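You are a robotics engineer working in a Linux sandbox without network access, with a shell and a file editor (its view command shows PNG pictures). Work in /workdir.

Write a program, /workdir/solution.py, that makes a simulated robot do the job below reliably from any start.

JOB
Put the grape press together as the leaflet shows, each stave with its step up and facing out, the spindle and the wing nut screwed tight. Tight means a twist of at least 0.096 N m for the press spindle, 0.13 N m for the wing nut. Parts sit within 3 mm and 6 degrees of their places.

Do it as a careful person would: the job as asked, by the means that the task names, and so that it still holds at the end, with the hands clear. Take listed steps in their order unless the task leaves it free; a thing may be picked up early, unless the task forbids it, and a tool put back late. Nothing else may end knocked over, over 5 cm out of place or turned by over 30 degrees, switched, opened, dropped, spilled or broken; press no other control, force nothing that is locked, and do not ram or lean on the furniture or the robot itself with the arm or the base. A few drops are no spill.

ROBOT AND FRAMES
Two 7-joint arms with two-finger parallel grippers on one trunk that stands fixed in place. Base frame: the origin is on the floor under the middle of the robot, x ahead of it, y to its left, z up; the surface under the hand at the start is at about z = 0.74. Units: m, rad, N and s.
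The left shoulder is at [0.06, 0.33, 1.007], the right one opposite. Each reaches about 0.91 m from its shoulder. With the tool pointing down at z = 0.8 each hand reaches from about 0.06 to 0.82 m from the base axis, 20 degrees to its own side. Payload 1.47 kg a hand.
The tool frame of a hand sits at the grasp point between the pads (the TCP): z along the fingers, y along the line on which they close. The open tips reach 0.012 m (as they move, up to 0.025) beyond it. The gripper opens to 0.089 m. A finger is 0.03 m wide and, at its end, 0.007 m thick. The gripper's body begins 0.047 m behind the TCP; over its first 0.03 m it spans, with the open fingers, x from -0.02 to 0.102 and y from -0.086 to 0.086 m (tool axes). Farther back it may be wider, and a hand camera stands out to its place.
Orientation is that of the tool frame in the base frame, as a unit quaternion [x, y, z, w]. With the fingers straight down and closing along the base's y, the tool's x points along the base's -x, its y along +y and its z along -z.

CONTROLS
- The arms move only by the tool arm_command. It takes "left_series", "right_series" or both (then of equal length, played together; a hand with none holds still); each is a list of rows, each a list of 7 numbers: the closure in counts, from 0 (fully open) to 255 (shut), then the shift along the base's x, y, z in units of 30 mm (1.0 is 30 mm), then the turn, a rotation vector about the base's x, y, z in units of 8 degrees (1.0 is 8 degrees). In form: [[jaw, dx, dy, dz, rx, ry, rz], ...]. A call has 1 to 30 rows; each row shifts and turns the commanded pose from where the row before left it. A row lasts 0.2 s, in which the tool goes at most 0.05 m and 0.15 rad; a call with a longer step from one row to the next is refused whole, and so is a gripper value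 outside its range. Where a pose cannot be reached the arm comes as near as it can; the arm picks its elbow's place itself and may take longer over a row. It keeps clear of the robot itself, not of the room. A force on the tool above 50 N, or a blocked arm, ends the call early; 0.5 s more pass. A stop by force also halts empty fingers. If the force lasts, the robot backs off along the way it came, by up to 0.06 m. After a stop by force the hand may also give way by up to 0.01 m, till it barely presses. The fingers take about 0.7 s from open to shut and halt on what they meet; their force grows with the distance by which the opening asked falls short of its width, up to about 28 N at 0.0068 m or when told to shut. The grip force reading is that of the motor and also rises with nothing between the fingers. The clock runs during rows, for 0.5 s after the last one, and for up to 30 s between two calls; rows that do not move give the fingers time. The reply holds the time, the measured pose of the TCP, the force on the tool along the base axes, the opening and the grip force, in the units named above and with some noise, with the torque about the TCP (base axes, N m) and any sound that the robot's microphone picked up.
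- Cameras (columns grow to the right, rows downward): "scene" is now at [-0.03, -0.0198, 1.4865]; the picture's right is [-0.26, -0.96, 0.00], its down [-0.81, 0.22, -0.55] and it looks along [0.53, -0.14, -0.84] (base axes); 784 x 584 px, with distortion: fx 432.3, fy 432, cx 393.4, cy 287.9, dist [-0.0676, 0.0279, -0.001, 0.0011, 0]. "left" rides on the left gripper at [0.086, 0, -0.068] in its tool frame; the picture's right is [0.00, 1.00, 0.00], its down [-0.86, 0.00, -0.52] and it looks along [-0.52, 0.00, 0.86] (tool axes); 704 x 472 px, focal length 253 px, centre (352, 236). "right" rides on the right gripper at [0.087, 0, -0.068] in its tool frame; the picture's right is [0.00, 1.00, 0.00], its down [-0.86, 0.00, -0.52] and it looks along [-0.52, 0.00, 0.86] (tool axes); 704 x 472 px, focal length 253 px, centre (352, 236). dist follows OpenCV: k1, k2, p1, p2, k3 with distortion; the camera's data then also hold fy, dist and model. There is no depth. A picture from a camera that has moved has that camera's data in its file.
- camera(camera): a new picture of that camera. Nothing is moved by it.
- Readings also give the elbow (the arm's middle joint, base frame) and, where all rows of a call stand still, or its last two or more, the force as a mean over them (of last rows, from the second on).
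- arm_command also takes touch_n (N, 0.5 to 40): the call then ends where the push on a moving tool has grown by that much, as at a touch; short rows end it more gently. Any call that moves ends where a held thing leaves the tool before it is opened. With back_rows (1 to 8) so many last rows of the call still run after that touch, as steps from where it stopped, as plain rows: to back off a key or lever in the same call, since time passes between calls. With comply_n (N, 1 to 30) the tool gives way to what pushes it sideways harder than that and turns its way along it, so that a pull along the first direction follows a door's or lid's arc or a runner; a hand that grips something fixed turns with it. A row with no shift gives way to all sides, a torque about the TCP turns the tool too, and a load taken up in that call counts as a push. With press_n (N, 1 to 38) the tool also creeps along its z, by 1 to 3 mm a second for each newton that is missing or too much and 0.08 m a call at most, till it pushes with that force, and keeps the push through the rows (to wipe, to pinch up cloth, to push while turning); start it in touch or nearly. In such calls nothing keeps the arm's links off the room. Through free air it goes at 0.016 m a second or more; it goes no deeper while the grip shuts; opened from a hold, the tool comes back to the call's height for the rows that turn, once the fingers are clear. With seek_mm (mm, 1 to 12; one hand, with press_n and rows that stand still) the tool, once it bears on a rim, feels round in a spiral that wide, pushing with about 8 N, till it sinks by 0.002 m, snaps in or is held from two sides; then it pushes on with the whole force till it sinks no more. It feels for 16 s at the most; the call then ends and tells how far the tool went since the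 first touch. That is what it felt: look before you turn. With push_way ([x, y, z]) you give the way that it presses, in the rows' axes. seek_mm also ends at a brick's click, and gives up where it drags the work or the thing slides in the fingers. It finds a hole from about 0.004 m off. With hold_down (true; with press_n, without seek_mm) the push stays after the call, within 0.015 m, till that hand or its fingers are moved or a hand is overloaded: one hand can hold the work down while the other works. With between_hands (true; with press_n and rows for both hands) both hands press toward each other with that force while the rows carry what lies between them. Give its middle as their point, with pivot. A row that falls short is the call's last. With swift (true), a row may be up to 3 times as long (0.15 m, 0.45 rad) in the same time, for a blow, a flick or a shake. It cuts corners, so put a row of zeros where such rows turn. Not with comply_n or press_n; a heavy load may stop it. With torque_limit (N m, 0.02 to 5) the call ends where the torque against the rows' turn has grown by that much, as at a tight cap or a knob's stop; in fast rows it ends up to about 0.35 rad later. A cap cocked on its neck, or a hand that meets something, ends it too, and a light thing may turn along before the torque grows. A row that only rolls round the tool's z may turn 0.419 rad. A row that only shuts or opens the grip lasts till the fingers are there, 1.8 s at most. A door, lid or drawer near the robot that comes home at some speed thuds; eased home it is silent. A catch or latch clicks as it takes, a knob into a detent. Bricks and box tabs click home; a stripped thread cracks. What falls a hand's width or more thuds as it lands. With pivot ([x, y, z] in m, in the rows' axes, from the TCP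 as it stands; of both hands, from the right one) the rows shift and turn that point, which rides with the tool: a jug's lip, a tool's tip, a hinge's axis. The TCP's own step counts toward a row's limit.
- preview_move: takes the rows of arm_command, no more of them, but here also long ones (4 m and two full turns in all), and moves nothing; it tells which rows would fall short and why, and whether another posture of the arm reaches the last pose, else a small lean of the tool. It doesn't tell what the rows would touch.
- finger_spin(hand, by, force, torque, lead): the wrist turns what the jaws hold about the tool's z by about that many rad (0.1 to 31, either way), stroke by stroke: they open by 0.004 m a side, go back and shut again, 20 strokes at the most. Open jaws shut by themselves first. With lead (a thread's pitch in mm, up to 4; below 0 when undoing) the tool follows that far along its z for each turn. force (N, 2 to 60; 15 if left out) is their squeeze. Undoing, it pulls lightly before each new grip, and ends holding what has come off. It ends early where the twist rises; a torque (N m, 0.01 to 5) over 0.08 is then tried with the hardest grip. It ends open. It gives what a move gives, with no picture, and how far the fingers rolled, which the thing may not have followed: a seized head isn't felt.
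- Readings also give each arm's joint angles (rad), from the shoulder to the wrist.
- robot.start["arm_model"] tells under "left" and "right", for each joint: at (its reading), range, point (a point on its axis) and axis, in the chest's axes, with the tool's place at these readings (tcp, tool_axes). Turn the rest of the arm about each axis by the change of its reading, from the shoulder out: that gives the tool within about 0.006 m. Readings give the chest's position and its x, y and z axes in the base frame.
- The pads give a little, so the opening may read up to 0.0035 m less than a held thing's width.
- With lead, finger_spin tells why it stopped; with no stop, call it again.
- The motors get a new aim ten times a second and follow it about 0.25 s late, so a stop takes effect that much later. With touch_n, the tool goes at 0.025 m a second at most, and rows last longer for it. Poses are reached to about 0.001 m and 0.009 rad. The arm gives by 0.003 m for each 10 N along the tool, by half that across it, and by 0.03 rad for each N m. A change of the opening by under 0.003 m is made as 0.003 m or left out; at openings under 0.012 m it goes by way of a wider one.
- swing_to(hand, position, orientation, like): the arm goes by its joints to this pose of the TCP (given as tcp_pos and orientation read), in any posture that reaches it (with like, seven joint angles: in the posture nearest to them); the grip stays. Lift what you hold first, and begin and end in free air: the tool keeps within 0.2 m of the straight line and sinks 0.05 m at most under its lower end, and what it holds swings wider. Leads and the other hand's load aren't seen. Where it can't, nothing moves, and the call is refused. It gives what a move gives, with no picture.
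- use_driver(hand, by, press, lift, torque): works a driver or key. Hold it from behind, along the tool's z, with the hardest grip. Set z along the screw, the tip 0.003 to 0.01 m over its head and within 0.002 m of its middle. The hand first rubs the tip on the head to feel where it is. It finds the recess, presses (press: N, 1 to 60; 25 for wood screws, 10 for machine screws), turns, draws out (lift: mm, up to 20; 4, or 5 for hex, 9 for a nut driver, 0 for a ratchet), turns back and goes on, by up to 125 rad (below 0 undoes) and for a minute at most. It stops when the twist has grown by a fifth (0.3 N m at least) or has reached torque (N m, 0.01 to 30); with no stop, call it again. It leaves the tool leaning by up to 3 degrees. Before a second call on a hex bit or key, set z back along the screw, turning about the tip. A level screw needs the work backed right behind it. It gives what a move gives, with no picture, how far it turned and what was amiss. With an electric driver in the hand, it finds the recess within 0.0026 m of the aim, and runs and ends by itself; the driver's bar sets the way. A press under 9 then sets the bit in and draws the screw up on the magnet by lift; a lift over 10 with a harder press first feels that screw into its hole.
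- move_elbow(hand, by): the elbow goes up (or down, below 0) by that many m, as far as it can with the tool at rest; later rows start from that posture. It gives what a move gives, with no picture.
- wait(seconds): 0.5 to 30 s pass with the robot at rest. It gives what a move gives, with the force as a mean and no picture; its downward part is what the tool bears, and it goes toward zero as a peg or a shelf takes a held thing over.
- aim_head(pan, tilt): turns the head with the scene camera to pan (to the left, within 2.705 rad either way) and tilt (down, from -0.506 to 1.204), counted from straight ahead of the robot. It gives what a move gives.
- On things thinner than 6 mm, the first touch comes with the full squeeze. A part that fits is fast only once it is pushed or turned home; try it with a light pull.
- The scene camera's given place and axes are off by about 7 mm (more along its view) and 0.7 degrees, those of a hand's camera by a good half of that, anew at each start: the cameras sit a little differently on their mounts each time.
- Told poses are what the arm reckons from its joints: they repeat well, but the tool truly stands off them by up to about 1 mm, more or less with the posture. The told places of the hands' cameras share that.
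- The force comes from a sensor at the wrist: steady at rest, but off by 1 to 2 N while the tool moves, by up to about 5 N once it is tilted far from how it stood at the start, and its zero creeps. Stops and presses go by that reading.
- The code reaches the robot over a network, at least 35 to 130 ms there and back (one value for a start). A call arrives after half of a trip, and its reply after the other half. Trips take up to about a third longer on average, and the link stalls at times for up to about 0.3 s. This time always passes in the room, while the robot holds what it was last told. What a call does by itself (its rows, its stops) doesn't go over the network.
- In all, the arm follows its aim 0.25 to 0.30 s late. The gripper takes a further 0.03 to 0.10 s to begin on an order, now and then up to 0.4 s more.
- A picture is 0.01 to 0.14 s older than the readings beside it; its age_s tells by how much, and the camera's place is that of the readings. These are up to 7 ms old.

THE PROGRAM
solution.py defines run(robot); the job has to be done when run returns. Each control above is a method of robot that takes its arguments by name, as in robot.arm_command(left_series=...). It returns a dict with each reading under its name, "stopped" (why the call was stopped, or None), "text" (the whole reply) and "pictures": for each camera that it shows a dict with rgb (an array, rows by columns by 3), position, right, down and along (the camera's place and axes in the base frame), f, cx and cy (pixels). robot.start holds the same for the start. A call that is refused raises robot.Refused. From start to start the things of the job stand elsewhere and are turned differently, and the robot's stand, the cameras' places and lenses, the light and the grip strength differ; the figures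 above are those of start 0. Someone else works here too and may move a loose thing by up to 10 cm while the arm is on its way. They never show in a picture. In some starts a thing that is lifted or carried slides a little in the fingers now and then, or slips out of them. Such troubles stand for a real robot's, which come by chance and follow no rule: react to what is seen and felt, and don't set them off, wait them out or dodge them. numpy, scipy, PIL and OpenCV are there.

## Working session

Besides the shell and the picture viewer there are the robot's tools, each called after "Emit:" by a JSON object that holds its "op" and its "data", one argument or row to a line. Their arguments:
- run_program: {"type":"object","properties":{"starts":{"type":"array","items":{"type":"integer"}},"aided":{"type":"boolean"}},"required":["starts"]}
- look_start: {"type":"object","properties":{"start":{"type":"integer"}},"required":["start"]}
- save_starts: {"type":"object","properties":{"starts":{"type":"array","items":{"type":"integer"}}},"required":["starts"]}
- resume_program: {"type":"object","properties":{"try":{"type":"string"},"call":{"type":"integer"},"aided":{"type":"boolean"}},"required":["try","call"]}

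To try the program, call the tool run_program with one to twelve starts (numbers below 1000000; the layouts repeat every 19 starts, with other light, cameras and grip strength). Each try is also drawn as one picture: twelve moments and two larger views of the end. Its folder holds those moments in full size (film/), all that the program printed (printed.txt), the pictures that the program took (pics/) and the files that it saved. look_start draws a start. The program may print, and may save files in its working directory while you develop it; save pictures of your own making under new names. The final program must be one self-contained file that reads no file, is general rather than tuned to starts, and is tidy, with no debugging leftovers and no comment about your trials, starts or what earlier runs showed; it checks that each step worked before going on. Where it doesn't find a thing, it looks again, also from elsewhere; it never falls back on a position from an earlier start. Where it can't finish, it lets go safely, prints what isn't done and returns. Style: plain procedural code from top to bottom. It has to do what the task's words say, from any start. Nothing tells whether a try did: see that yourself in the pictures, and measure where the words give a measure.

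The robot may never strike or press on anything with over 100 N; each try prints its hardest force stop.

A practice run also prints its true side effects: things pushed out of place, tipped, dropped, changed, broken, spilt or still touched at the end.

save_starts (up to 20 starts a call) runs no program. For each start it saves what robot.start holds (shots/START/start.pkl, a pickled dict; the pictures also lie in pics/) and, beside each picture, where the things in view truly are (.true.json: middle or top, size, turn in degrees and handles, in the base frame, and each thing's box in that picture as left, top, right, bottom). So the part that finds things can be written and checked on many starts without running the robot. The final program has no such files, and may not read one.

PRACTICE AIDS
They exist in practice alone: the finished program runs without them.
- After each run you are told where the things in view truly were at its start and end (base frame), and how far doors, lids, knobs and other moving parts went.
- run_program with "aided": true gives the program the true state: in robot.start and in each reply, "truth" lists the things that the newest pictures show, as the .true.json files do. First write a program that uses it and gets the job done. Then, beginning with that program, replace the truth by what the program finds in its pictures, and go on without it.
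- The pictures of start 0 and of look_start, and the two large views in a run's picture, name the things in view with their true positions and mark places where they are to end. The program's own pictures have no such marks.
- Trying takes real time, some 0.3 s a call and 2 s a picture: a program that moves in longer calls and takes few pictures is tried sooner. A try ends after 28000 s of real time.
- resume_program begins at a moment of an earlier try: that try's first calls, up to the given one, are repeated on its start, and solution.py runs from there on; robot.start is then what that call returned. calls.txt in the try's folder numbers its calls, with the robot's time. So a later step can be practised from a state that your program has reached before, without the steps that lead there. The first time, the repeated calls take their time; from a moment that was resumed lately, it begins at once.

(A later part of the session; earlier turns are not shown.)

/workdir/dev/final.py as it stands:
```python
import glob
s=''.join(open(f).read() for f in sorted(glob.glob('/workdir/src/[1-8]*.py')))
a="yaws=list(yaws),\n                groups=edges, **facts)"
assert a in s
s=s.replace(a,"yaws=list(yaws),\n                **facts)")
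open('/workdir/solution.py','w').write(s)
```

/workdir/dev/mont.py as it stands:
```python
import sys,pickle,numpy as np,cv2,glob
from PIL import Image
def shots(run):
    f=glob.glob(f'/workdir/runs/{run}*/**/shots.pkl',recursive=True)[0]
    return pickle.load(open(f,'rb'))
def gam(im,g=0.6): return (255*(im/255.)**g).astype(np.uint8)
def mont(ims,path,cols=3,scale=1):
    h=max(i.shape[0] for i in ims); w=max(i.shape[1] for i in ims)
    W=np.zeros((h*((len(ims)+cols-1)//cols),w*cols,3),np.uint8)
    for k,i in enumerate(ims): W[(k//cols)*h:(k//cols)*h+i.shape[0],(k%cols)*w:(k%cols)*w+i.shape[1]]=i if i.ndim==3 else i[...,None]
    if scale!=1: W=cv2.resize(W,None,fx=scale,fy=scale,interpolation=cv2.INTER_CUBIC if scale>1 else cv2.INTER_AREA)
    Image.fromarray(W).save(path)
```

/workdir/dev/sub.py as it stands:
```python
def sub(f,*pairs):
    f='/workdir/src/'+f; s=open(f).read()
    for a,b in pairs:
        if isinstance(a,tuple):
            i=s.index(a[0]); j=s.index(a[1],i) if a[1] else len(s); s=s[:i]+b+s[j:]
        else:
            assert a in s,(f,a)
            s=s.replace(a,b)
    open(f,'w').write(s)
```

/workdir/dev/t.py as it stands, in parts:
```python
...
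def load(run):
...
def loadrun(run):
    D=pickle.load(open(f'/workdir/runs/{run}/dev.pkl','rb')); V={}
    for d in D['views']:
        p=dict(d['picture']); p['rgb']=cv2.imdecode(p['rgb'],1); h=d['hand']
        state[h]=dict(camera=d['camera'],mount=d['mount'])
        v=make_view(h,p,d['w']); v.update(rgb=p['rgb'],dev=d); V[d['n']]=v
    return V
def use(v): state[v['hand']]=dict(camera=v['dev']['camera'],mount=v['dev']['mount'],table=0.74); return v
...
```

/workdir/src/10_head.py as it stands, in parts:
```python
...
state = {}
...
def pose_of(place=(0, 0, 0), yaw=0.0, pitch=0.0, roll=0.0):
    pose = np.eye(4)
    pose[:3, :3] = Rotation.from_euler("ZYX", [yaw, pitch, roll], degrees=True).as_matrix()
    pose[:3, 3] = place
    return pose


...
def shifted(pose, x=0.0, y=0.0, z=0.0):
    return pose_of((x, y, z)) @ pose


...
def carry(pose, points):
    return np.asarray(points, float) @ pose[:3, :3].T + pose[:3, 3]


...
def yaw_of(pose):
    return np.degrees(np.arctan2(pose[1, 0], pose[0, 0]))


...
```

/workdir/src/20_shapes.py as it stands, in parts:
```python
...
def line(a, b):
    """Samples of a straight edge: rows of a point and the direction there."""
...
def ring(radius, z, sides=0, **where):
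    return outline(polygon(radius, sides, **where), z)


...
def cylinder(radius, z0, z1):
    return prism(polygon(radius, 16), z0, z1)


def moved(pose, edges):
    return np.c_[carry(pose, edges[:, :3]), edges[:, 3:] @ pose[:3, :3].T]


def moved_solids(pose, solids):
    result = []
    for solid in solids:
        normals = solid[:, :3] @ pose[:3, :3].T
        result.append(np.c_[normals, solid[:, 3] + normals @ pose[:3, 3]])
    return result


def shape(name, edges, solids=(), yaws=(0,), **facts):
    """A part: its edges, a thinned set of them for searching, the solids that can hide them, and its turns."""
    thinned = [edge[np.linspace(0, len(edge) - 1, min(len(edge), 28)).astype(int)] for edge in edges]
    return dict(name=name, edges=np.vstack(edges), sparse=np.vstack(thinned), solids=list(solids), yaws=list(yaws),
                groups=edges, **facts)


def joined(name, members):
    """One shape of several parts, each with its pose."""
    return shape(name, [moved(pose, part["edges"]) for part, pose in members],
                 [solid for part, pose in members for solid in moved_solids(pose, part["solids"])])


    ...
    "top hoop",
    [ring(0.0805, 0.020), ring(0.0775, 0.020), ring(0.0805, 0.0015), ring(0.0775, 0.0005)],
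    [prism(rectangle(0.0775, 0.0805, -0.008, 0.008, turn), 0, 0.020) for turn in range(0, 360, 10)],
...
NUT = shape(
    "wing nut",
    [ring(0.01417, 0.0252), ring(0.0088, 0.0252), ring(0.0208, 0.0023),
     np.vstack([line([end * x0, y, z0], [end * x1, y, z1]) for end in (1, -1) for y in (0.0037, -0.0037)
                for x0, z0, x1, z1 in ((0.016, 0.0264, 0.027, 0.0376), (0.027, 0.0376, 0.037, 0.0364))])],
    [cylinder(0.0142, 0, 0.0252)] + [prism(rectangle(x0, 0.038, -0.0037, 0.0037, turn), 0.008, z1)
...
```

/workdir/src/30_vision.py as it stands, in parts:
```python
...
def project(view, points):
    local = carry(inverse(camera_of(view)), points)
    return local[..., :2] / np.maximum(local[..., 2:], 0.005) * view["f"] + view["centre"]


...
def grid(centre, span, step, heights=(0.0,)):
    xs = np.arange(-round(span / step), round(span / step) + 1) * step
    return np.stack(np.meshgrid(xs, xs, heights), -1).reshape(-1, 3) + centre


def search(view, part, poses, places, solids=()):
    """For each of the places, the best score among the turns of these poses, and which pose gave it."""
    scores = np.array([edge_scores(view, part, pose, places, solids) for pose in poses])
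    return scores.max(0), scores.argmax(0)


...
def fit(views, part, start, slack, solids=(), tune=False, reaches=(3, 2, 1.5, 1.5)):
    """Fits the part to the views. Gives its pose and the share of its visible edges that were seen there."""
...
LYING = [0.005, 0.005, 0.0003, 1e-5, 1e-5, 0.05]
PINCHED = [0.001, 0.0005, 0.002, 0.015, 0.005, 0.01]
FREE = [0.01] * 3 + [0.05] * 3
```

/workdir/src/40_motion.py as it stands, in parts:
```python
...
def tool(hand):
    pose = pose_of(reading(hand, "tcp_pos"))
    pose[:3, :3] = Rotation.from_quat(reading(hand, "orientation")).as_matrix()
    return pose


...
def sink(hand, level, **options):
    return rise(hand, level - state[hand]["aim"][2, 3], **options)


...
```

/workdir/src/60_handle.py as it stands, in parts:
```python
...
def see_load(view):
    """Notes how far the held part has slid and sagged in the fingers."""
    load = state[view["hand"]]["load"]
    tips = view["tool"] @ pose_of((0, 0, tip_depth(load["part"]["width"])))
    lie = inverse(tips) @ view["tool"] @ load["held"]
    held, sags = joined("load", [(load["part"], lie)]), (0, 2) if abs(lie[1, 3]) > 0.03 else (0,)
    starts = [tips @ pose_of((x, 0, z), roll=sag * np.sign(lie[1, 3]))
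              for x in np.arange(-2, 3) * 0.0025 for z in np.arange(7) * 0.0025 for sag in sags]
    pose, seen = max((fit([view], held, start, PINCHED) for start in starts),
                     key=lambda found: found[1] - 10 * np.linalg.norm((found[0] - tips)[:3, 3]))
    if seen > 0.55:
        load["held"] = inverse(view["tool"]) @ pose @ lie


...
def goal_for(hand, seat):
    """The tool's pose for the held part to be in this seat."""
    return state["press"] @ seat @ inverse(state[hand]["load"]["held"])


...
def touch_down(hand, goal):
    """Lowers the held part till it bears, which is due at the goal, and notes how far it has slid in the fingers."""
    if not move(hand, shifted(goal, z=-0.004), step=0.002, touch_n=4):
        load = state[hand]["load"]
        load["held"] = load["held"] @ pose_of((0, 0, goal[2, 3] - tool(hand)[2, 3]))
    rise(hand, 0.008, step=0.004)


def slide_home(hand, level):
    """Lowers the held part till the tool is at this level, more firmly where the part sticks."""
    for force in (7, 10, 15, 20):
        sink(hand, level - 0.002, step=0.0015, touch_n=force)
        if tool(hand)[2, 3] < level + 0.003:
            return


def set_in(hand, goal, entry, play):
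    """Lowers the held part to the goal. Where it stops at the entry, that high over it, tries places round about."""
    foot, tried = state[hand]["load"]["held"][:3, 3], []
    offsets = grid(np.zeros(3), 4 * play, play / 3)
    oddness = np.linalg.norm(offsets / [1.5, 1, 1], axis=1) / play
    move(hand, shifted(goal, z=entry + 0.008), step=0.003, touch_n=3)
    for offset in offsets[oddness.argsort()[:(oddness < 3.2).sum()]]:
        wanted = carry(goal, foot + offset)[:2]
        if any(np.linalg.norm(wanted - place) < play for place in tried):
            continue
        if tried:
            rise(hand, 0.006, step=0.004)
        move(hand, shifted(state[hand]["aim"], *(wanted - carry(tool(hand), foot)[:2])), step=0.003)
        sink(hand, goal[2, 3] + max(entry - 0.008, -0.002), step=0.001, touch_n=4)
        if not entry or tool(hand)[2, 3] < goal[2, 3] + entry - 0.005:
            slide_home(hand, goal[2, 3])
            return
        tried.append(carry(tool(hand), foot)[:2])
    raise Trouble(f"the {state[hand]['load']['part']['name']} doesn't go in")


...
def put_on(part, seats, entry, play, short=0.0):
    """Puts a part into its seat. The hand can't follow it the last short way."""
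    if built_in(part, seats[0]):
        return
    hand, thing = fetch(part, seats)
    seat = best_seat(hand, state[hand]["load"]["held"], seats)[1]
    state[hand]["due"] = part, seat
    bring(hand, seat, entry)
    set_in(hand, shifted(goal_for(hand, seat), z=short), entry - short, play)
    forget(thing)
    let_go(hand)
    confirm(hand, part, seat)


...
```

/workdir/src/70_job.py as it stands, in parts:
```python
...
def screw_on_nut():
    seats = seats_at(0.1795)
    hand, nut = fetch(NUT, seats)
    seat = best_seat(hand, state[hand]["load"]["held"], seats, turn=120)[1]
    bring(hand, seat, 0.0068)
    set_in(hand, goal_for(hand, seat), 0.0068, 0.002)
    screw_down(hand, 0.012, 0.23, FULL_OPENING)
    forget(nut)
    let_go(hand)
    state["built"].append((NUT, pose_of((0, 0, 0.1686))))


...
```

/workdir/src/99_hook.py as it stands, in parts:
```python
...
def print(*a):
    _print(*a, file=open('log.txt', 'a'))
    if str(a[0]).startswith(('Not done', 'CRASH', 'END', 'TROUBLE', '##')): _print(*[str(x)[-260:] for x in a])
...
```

```bash
cd /workdir && cat > /tmp/e.py <<'E'
exec(open('/workdir/dev/sub.py').read())
sub('20_shapes.py',
('[ring(0.0805, 0.020), ring(0.0775, 0.020), ring(0.0805, 0.0015), ring(0.0775, 0.0005)]','[ring(0.0802, 0.020), ring(0.0772, 0.020), ring(0.0802, 0.0025), ring(0.077, 0.0018)]'))
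sub('30_vision.py',('PINCHED = [0.001, 0.0005, 0.002, 0.015, 0.005, 0.01]','PINCHED = [0.001, 0.0005, 0.002, 0.004, 0.005, 0.01]\nSAGGING = [0.001, 0.0005, 0.002, 0.015, 0.005, 0.01]'))
sub('60_handle.py',
(('    held, sags = joined(','    if seen > 0.55:'),'''    held = joined("load", [(load["part"], lie)])
    slack, sags = (SAGGING, (0, 2)) if abs(lie[1, 3]) > 0.03 else (PINCHED, (0,))
    starts = [tips @ pose_of((x, 0, z), roll=sag * np.sign(lie[1, 3]))
              for x in np.arange(-2, 3) * 0.0025 for z in np.arange(7) * 0.0025 for sag in sags]
    pose, seen = max((fit([view], held, start, slack) for start in starts),
                     key=lambda found: found[1] - 10 * np.linalg.norm((found[0] - tips)[:3, 3]))
'''),
('shifted(goal, z=-0.004), step=0.002, touch_n=4','shifted(goal, z=-0.006), step=0.002, touch_n=4'),
(('def slide_home(','    foot, tried'),'''def slide_home(hand, level, doubt):
    """Lowers the held part till the tool is at about this level, more firmly where the part sticks."""
    for force in (7, 10, 15, 20):
        sink(hand, level - 0.002, step=0.0015, touch_n=force)
        if tool(hand)[2, 3] < level + doubt:
            return


def set_in(hand, goal, entry, play, doubt=0.003):
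    """Lowers the held part to the goal. Where it stops at the entry, that high over it, tries places round about."""
'''),
('goal[2, 3] + entry - 0.005:','goal[2, 3] + entry - 1.6 * doubt:'),
('slide_home(hand, goal[2, 3])','slide_home(hand, goal[2, 3], doubt)'),
('''The hand can't follow it the last short way."""''','''The hand can't follow it the last short way, on which it drifts toward the hand."""'''),
('''    set_in(hand, shifted(goal_for(hand, seat), z=short), entry - short, play)
''','''    drift = pose_of((0, short * state[hand]["load"]["held"][1, 3], 0))
    set_in(hand, shifted(goal_for(hand, seat) @ drift, z=short), entry - short, play)
'''))
sub('70_job.py',
('''    set_in(hand, goal_for(hand, seat), 0.0068, 0.002)
''','''    touch_down(hand, goal_for(hand, seat @ pose_of((0.005, 0, 0.0068))))
    set_in(hand, goal_for(hand, seat), 0.0068, 0.002, doubt=0.0014)
'''))
E
python3 /tmp/e.py; awk 'length>120' src/[1-8]*.py; cat dev/t22.py
```

```text
exec(open('/workdir/dev/t.py').read())
V=loadrun(sys.argv[1]); ns=[int(a) for a in sys.argv[2:]]
keys=sorted(V)
ims=[gam(V[n]['rgb'],0.6) for n in ns]
rows=[np.hstack(ims[i:i+2]) for i in range(0,len(ims),2)]
cv2.imwrite('/workdir/pics/m.png',np.vstack(rows)[...,::-1]); print(keys)
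```

```bash
cd /workdir && cat > dev/ends.py <<'E'
import cv2,glob,sys,numpy as np,re
ims=[]
for r in sorted(glob.glob(f'/workdir/runs/{sys.argv[1]}_start*')):
    im=cv2.imread(sorted(glob.glob(r+'/film/*'))[-1])
    ims.append(cv2.putText(im[60:340,150:490].copy(),r.split('start')[1],(5,20),0,0.7,(0,0,255),2))
while len(ims)%4: ims.append(ims[0]*0)
cv2.imwrite('/workdir/pics/m.png',np.vstack([np.hstack(ims[i:i+4]) for i in range(0,len(ims),4)]))
E
python3 dev/ends.py 030; for r in runs/030_start*; do echo $r $(grep "SET block\|SET spindle" $r/log.txt | sed 's/.*off//' | tr '\n' ' ') nut $(grep "stroke/turn" $r/log.txt | tail -3 | sed 's/.*\[[0-9. -]* \([0-9.]*\)|.*T\[.*, \(.*\)\] w.*/\1:\2/' | tr '\n' ' '); done
```

```text
runs/030_start133 [0.5 0.3 0.7] [ 1.9 -0. 1.3] [ 0.9 -0.3 0.6] nut 938.8:0.24 938.8:0.27 938.8:0.29
runs/030_start134 [-0.3 -0. 1.2] [-0.3 -0.7 1.2] [-0.9 -2.7 0.7] nut 938.5:0.23 938.5:0.23 938.5:0.29
runs/030_start135 [-0.2 0.5 -0. ] [ 0.5 -0.4 0.5] [ 0.3 -0.3 -0.3] nut 938.8:0.2 938.8:0.24 938.8:0.27
runs/030_start136 [-0.5 -0. 1.3] [-2.7 -3.7 2. ] [ 0.9 -2.4 0.4] nut 938.6:0.24 938.6:0.27 938.6:0.32
runs/030_start137 [ 0.3 -0.1 1.3] [1.4 0.1 3.3] [-0.1 -1.4 0.4] nut 938.2:0.23 938.2:0.29 938.2:0.34
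runs/030_start138 [ 0.4 -0.6 0.6] [ 4.9 -0.1 0.5] [ 0.8 -0.2 0.8] nut 939.5:0.2 939.5:0.25 939.5:0.34
runs/030_start140 [-0.4 -0.2 0.7] [0.7 0.1 0.7] [ 0.6 0.4 -0.1] nut 938.5:0.23 938.5:0.26 938.5:0.3
runs/030_start142 [ 0. -0. 1.] [1.9 0.1 1.4] [1.4 0.4 1.7] nut 938.3:0.23 938.3:0.24 938.3:0.28
runs/030_start143 [-1. 0.4 1.3] [ 0.2 -0. 0.7] [0.2 0.2 0.9] nut 939.2:0.2 939.2:0.23 939.2:0.3
runs/030_start147 [-0.2 0.1 1.1] [0.8 0.2 0.6] [ 0.2 -0.3 -0.1] nut 938.7:0.24 938.7:0.26 938.7:0.3
runs/030_start150 [-0.5 0.2 1.1] [-1. 2.7 0.6] [0.2 2.9 0.4] nut 939.8:0.19 939.8:0.22 939.8:0.25
runs/030_start151 [ 0.3 -0.5 2.8] [ 4.7 0.7 -0.3] [4. 1.6 0.2] nut 939.4:0.24 939.4:0.3 939.4:0.34
```

View /workdir/pics/m.png

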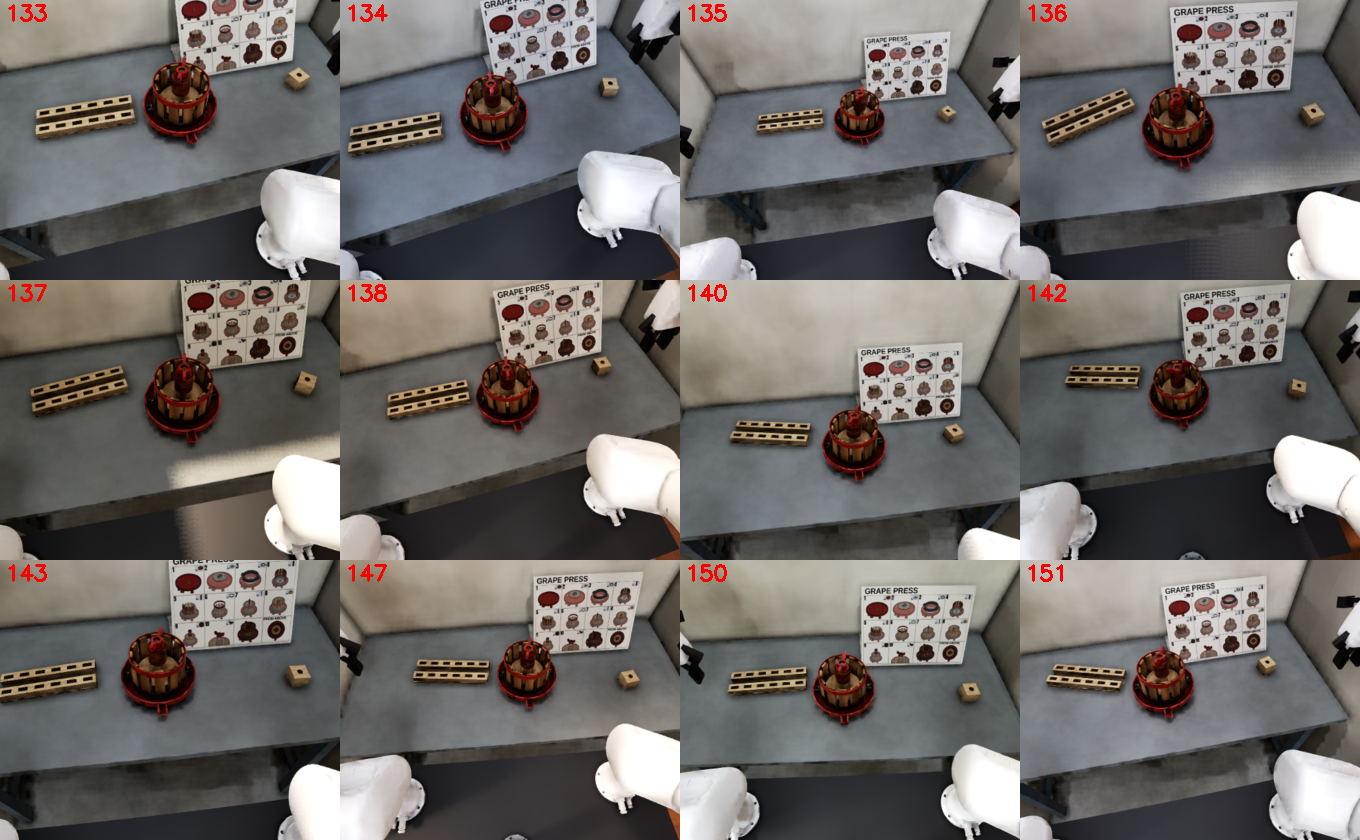

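```bash
cd /workdir; cat dev/t26.py; python3 dev/t26.py 027_start123 "[0.43,0.10,0.755]" 640 0.055 8; grep "##" runs/023_start76/log.txt runs/024_start89/log.txt | cut -c1-120
```

```text
exec(open('/workdir/dev/t.py').read())
V=loadrun(sys.argv[1]); P=np.array(eval(sys.argv[2])); n0=int(sys.argv[3]); r=float(sys.argv[4]); ims=[]
for n in sorted(V):
    if n<n0: continue
    v=use(V[n]); c=project(v,P[None])[0]
    if not in_picture(v,c[None])[0]: continue
    half=r*v['f']/np.linalg.norm(camera_of(v)[:3,3]-P); k=200/half
    ims.append(cv2.putText(cv2.warpAffine(gam(v['rgb'],0.6),np.array([[k,0,200-k*c[0]],[0,k,200-k*c[1]]]),(400,400),flags=cv2.INTER_CUBIC),str(n),(5,20),0,0.7,(0,255,0),2))
ims=ims[:int(sys.argv[5]) if len(sys.argv)>5 else 6]
while len(ims)%3: ims.append(ims[0]*0)
cv2.imwrite('/workdir/pics/m.png',np.vstack([np.hstack(ims[i:i+3]) for i in range(0,len(ims),3)])[...,::-1])
runs/024_start89/log.txt:## wing nut 0.11 LOST
runs/024_start89/log.txt:## VIEW 83
runs/024_start89/log.txt:## block 0.11 LOST
runs/024_start89/log.txt:## VIEW 103
runs/024_start89/log.txt:## pressing plate 0.11 moved 8 worth 1.97
runs/024_start89/log.txt:## pressing plate 0.14 moved 14 worth 2.04
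runs/024_start89/log.txt:## pressing plate 0.085 moved 6 worth 1.91
runs/024_start89/log.txt:## drain disc 0.11 moved 3 worth 1.79
runs/024_start89/log.txt:## drain disc 0.14 moved 4 worth 1.83
runs/024_start89/log.txt:## drain disc 0.085 moved 2 worth 1.80
runs/024_start89/log.txt:## pocket hoop 0.11 moved 3 worth 1.70
runs/024_start89/log.txt:## pocket hoop 0.14 moved 0 worth 1.68
runs/024_start89/log.txt:## pocket hoop 0.085 moved 4 worth 1.72
runs/024_start89/log.txt:## top hoop 0.11 moved 7 worth 1.65
runs/024_start89/log.txt:## top hoop 0.14 moved 11 worth 1.75
runs/024_start89/log.txt:## top hoop 0.085 moved 7 worth 1.70
runs/024_start89/log.txt:## VIEW 273
runs/024_start89/log.txt:## VIEW 291
runs/024_start89/log.txt:## VIEW 308
```

View /workdir/pics/m.png

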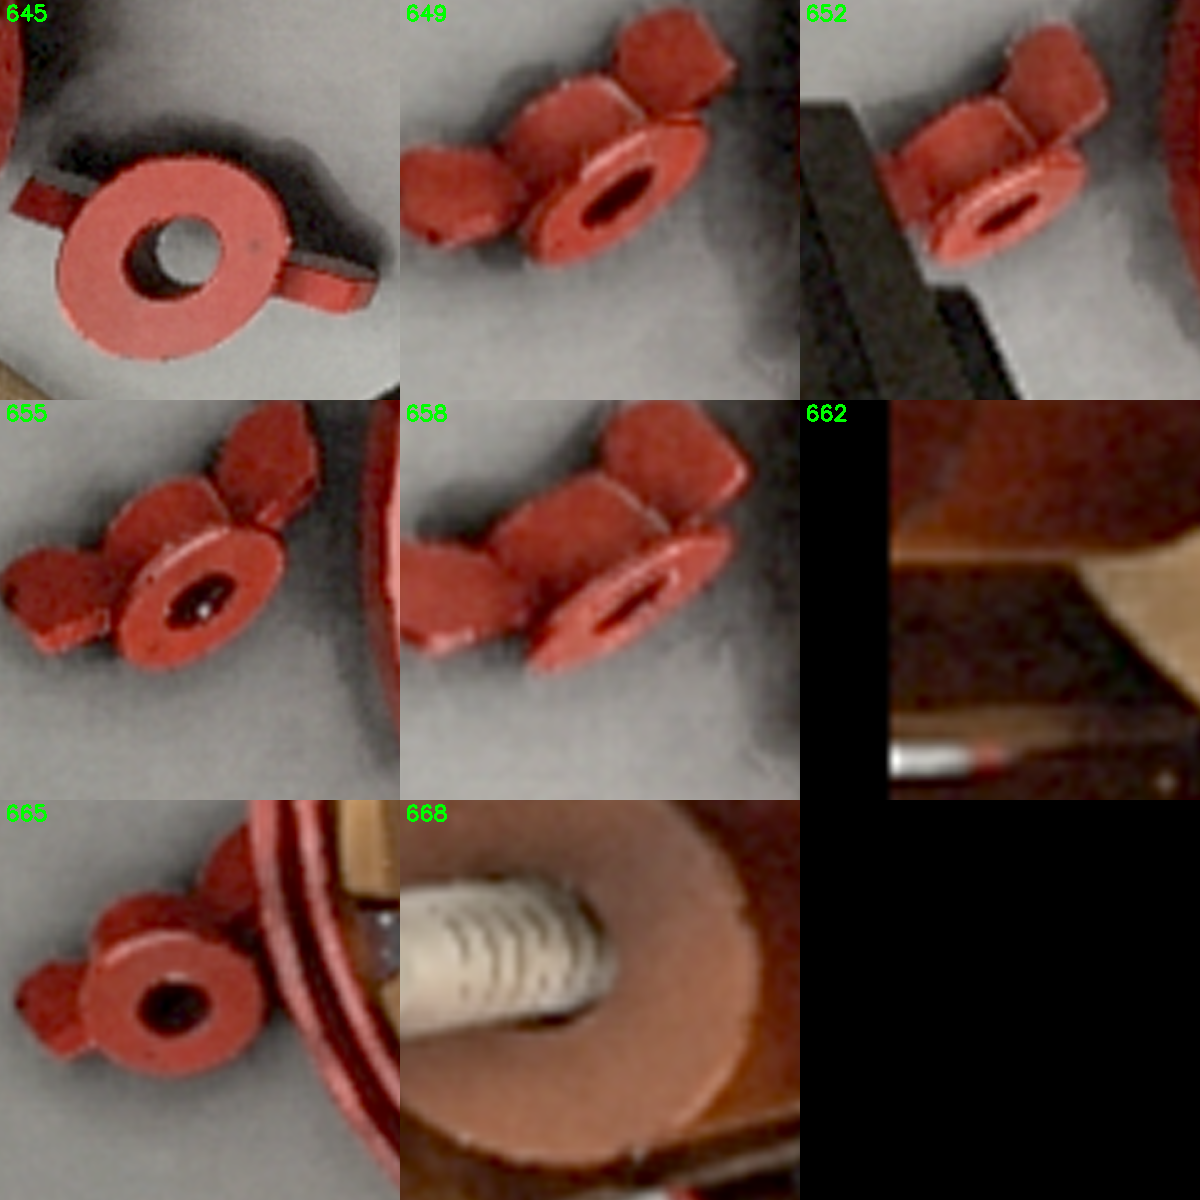

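```bash
cd /workdir && cat > dev/t33.py <<'E'
exec(open('/workdir/dev/t.py').read())
V=loadrun('027_start123'); ns=[645,649,652,655,658,665]
lie=pose_of((-0.012,0,0.0208*np.sin(np.radians(116))),pitch=116)@pose_of(yaw=90)
core=shape('n',[moved(lie,e) for e in (ring(0.0208,0),ring(0.0088,0),NUT['groups'][3])],moved_solids(lie,[cylinder(0.0142,0,0.0252),cylinder(0.0208,0,0.0023)]),yaws=range(0,360,10))
ims=[];pts=[]
for n in ns:
    v=use(V[n]); P=[pose_of((0.43,0.10,0.74),y) for y in core['yaws']]; pl=grid(np.array([0.43,0.1,0.74]),0.04,0.002)
    s,w=search(v,core,P,pl); b=s.argmax(); p,q=fit([v],core,pose_of(pl[b],core['yaws'][w[b]]),[0.005,0.005,0.001,0.02,0.05,0.1])
    print(n,v['hand'],p[:3,3]*1000,yaw_of(p),Rotation.from_matrix(p[:3,:3]).as_euler('ZYX',degrees=True),q,s.max())
    # rectify onto the upper wing face
    N=p@lie; side=np.sign(N[2,1]); xs,zs=np.meshgrid(np.arange(-450,450)*1e-4,np.arange(450,-50,-1)*1e-4)
    px=project(v,carry(N,np.stack([xs,0*xs+side*0.0037,zs],-1))).astype(np.float32)
    im=cv2.remap(gam(v['rgb'],0.6),px[...,0],px[...,1],cv2.INTER_CUBIC)
    for g in range(0,900,100): cv2.line(im,(g+50,0),(g+50,500),(0,255,0),1)
    for g in range(50,500,100): cv2.line(im,(0,g),(900,g),(0,255,0),1)
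    ims.append(im)
cv2.imwrite('/workdir/pics/m.png',np.vstack([np.hstack([ims[1],ims[2]]),np.hstack([ims[3],ims[4]])])[...,::-1])
E
python3 dev/t33.py
```

```text
645 left [452.29 109.32 741.29] 16.48952827082434 [16.49  2.    0.08] 0.7272727272727273 0.6501842
649 left [453.64  62.38 739.9 ] 58.101180772049695 [58.1   0.31  0.08] 0.6951219512195121 0.48319146
652 left [429.26  61.19 740.03] 98.67687845385996 [98.68  0.31  0.  ] 0.7410714285714286 0.6366646
655 left [419.9   92.39 740.26] -140.35688697215238 [-140.36   -4.13   -0.07] 0.7352941176470589 0.49178222
658 left [437.15 102.47 739.84] 30.586424665831935 [30.59 -0.2  -0.48] 0.5568181818181818 0.57304126
665 right [448.17  65.33 740.09] -81.24897704988182 [-81.25  -3.2   -0.01] 0.5147058823529411 0.5290507
```

View /workdir/pics/m.png

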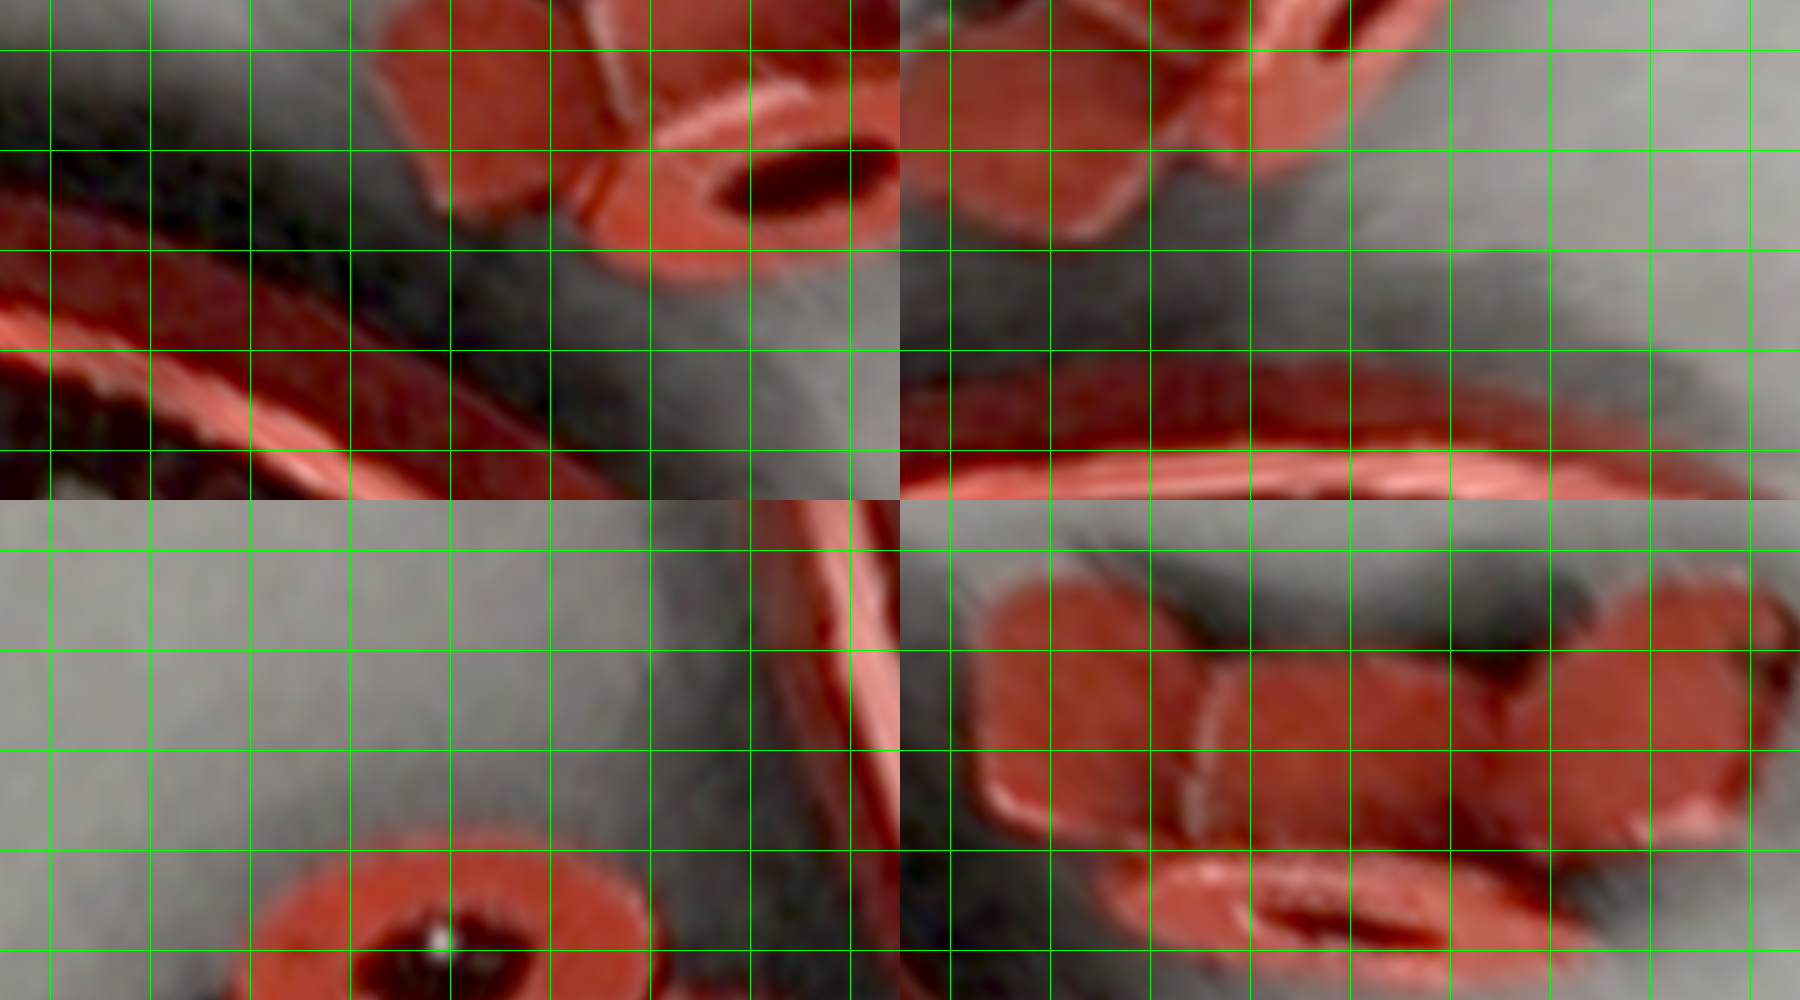

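```bash
cd /workdir; ls; ls runs | tail -5; cat build.sh; wc -l src/*.py
```

```text
build.sh
dev
old
pics
runs
shots
solution.py
src
start0
030_start142
030_start143
030_start147
030_start150
030_start151
#!/bin/bash
# build.sh dev|final
cd /workdir
if [ "$1" = final ]; then python3 dev/final.py; else cat src/*.py > solution.py; fi
python3 -c "import ast;ast.parse(open('/workdir/solution.py').read())" && wc -l solution.py
   81 src/10_head.py
  161 src/20_shapes.py
  182 src/30_vision.py
  179 src/40_motion.py
  149 src/50_find.py
  246 src/60_handle.py
  199 src/70_job.py
  101 src/99_hook.py
 1298 total
```

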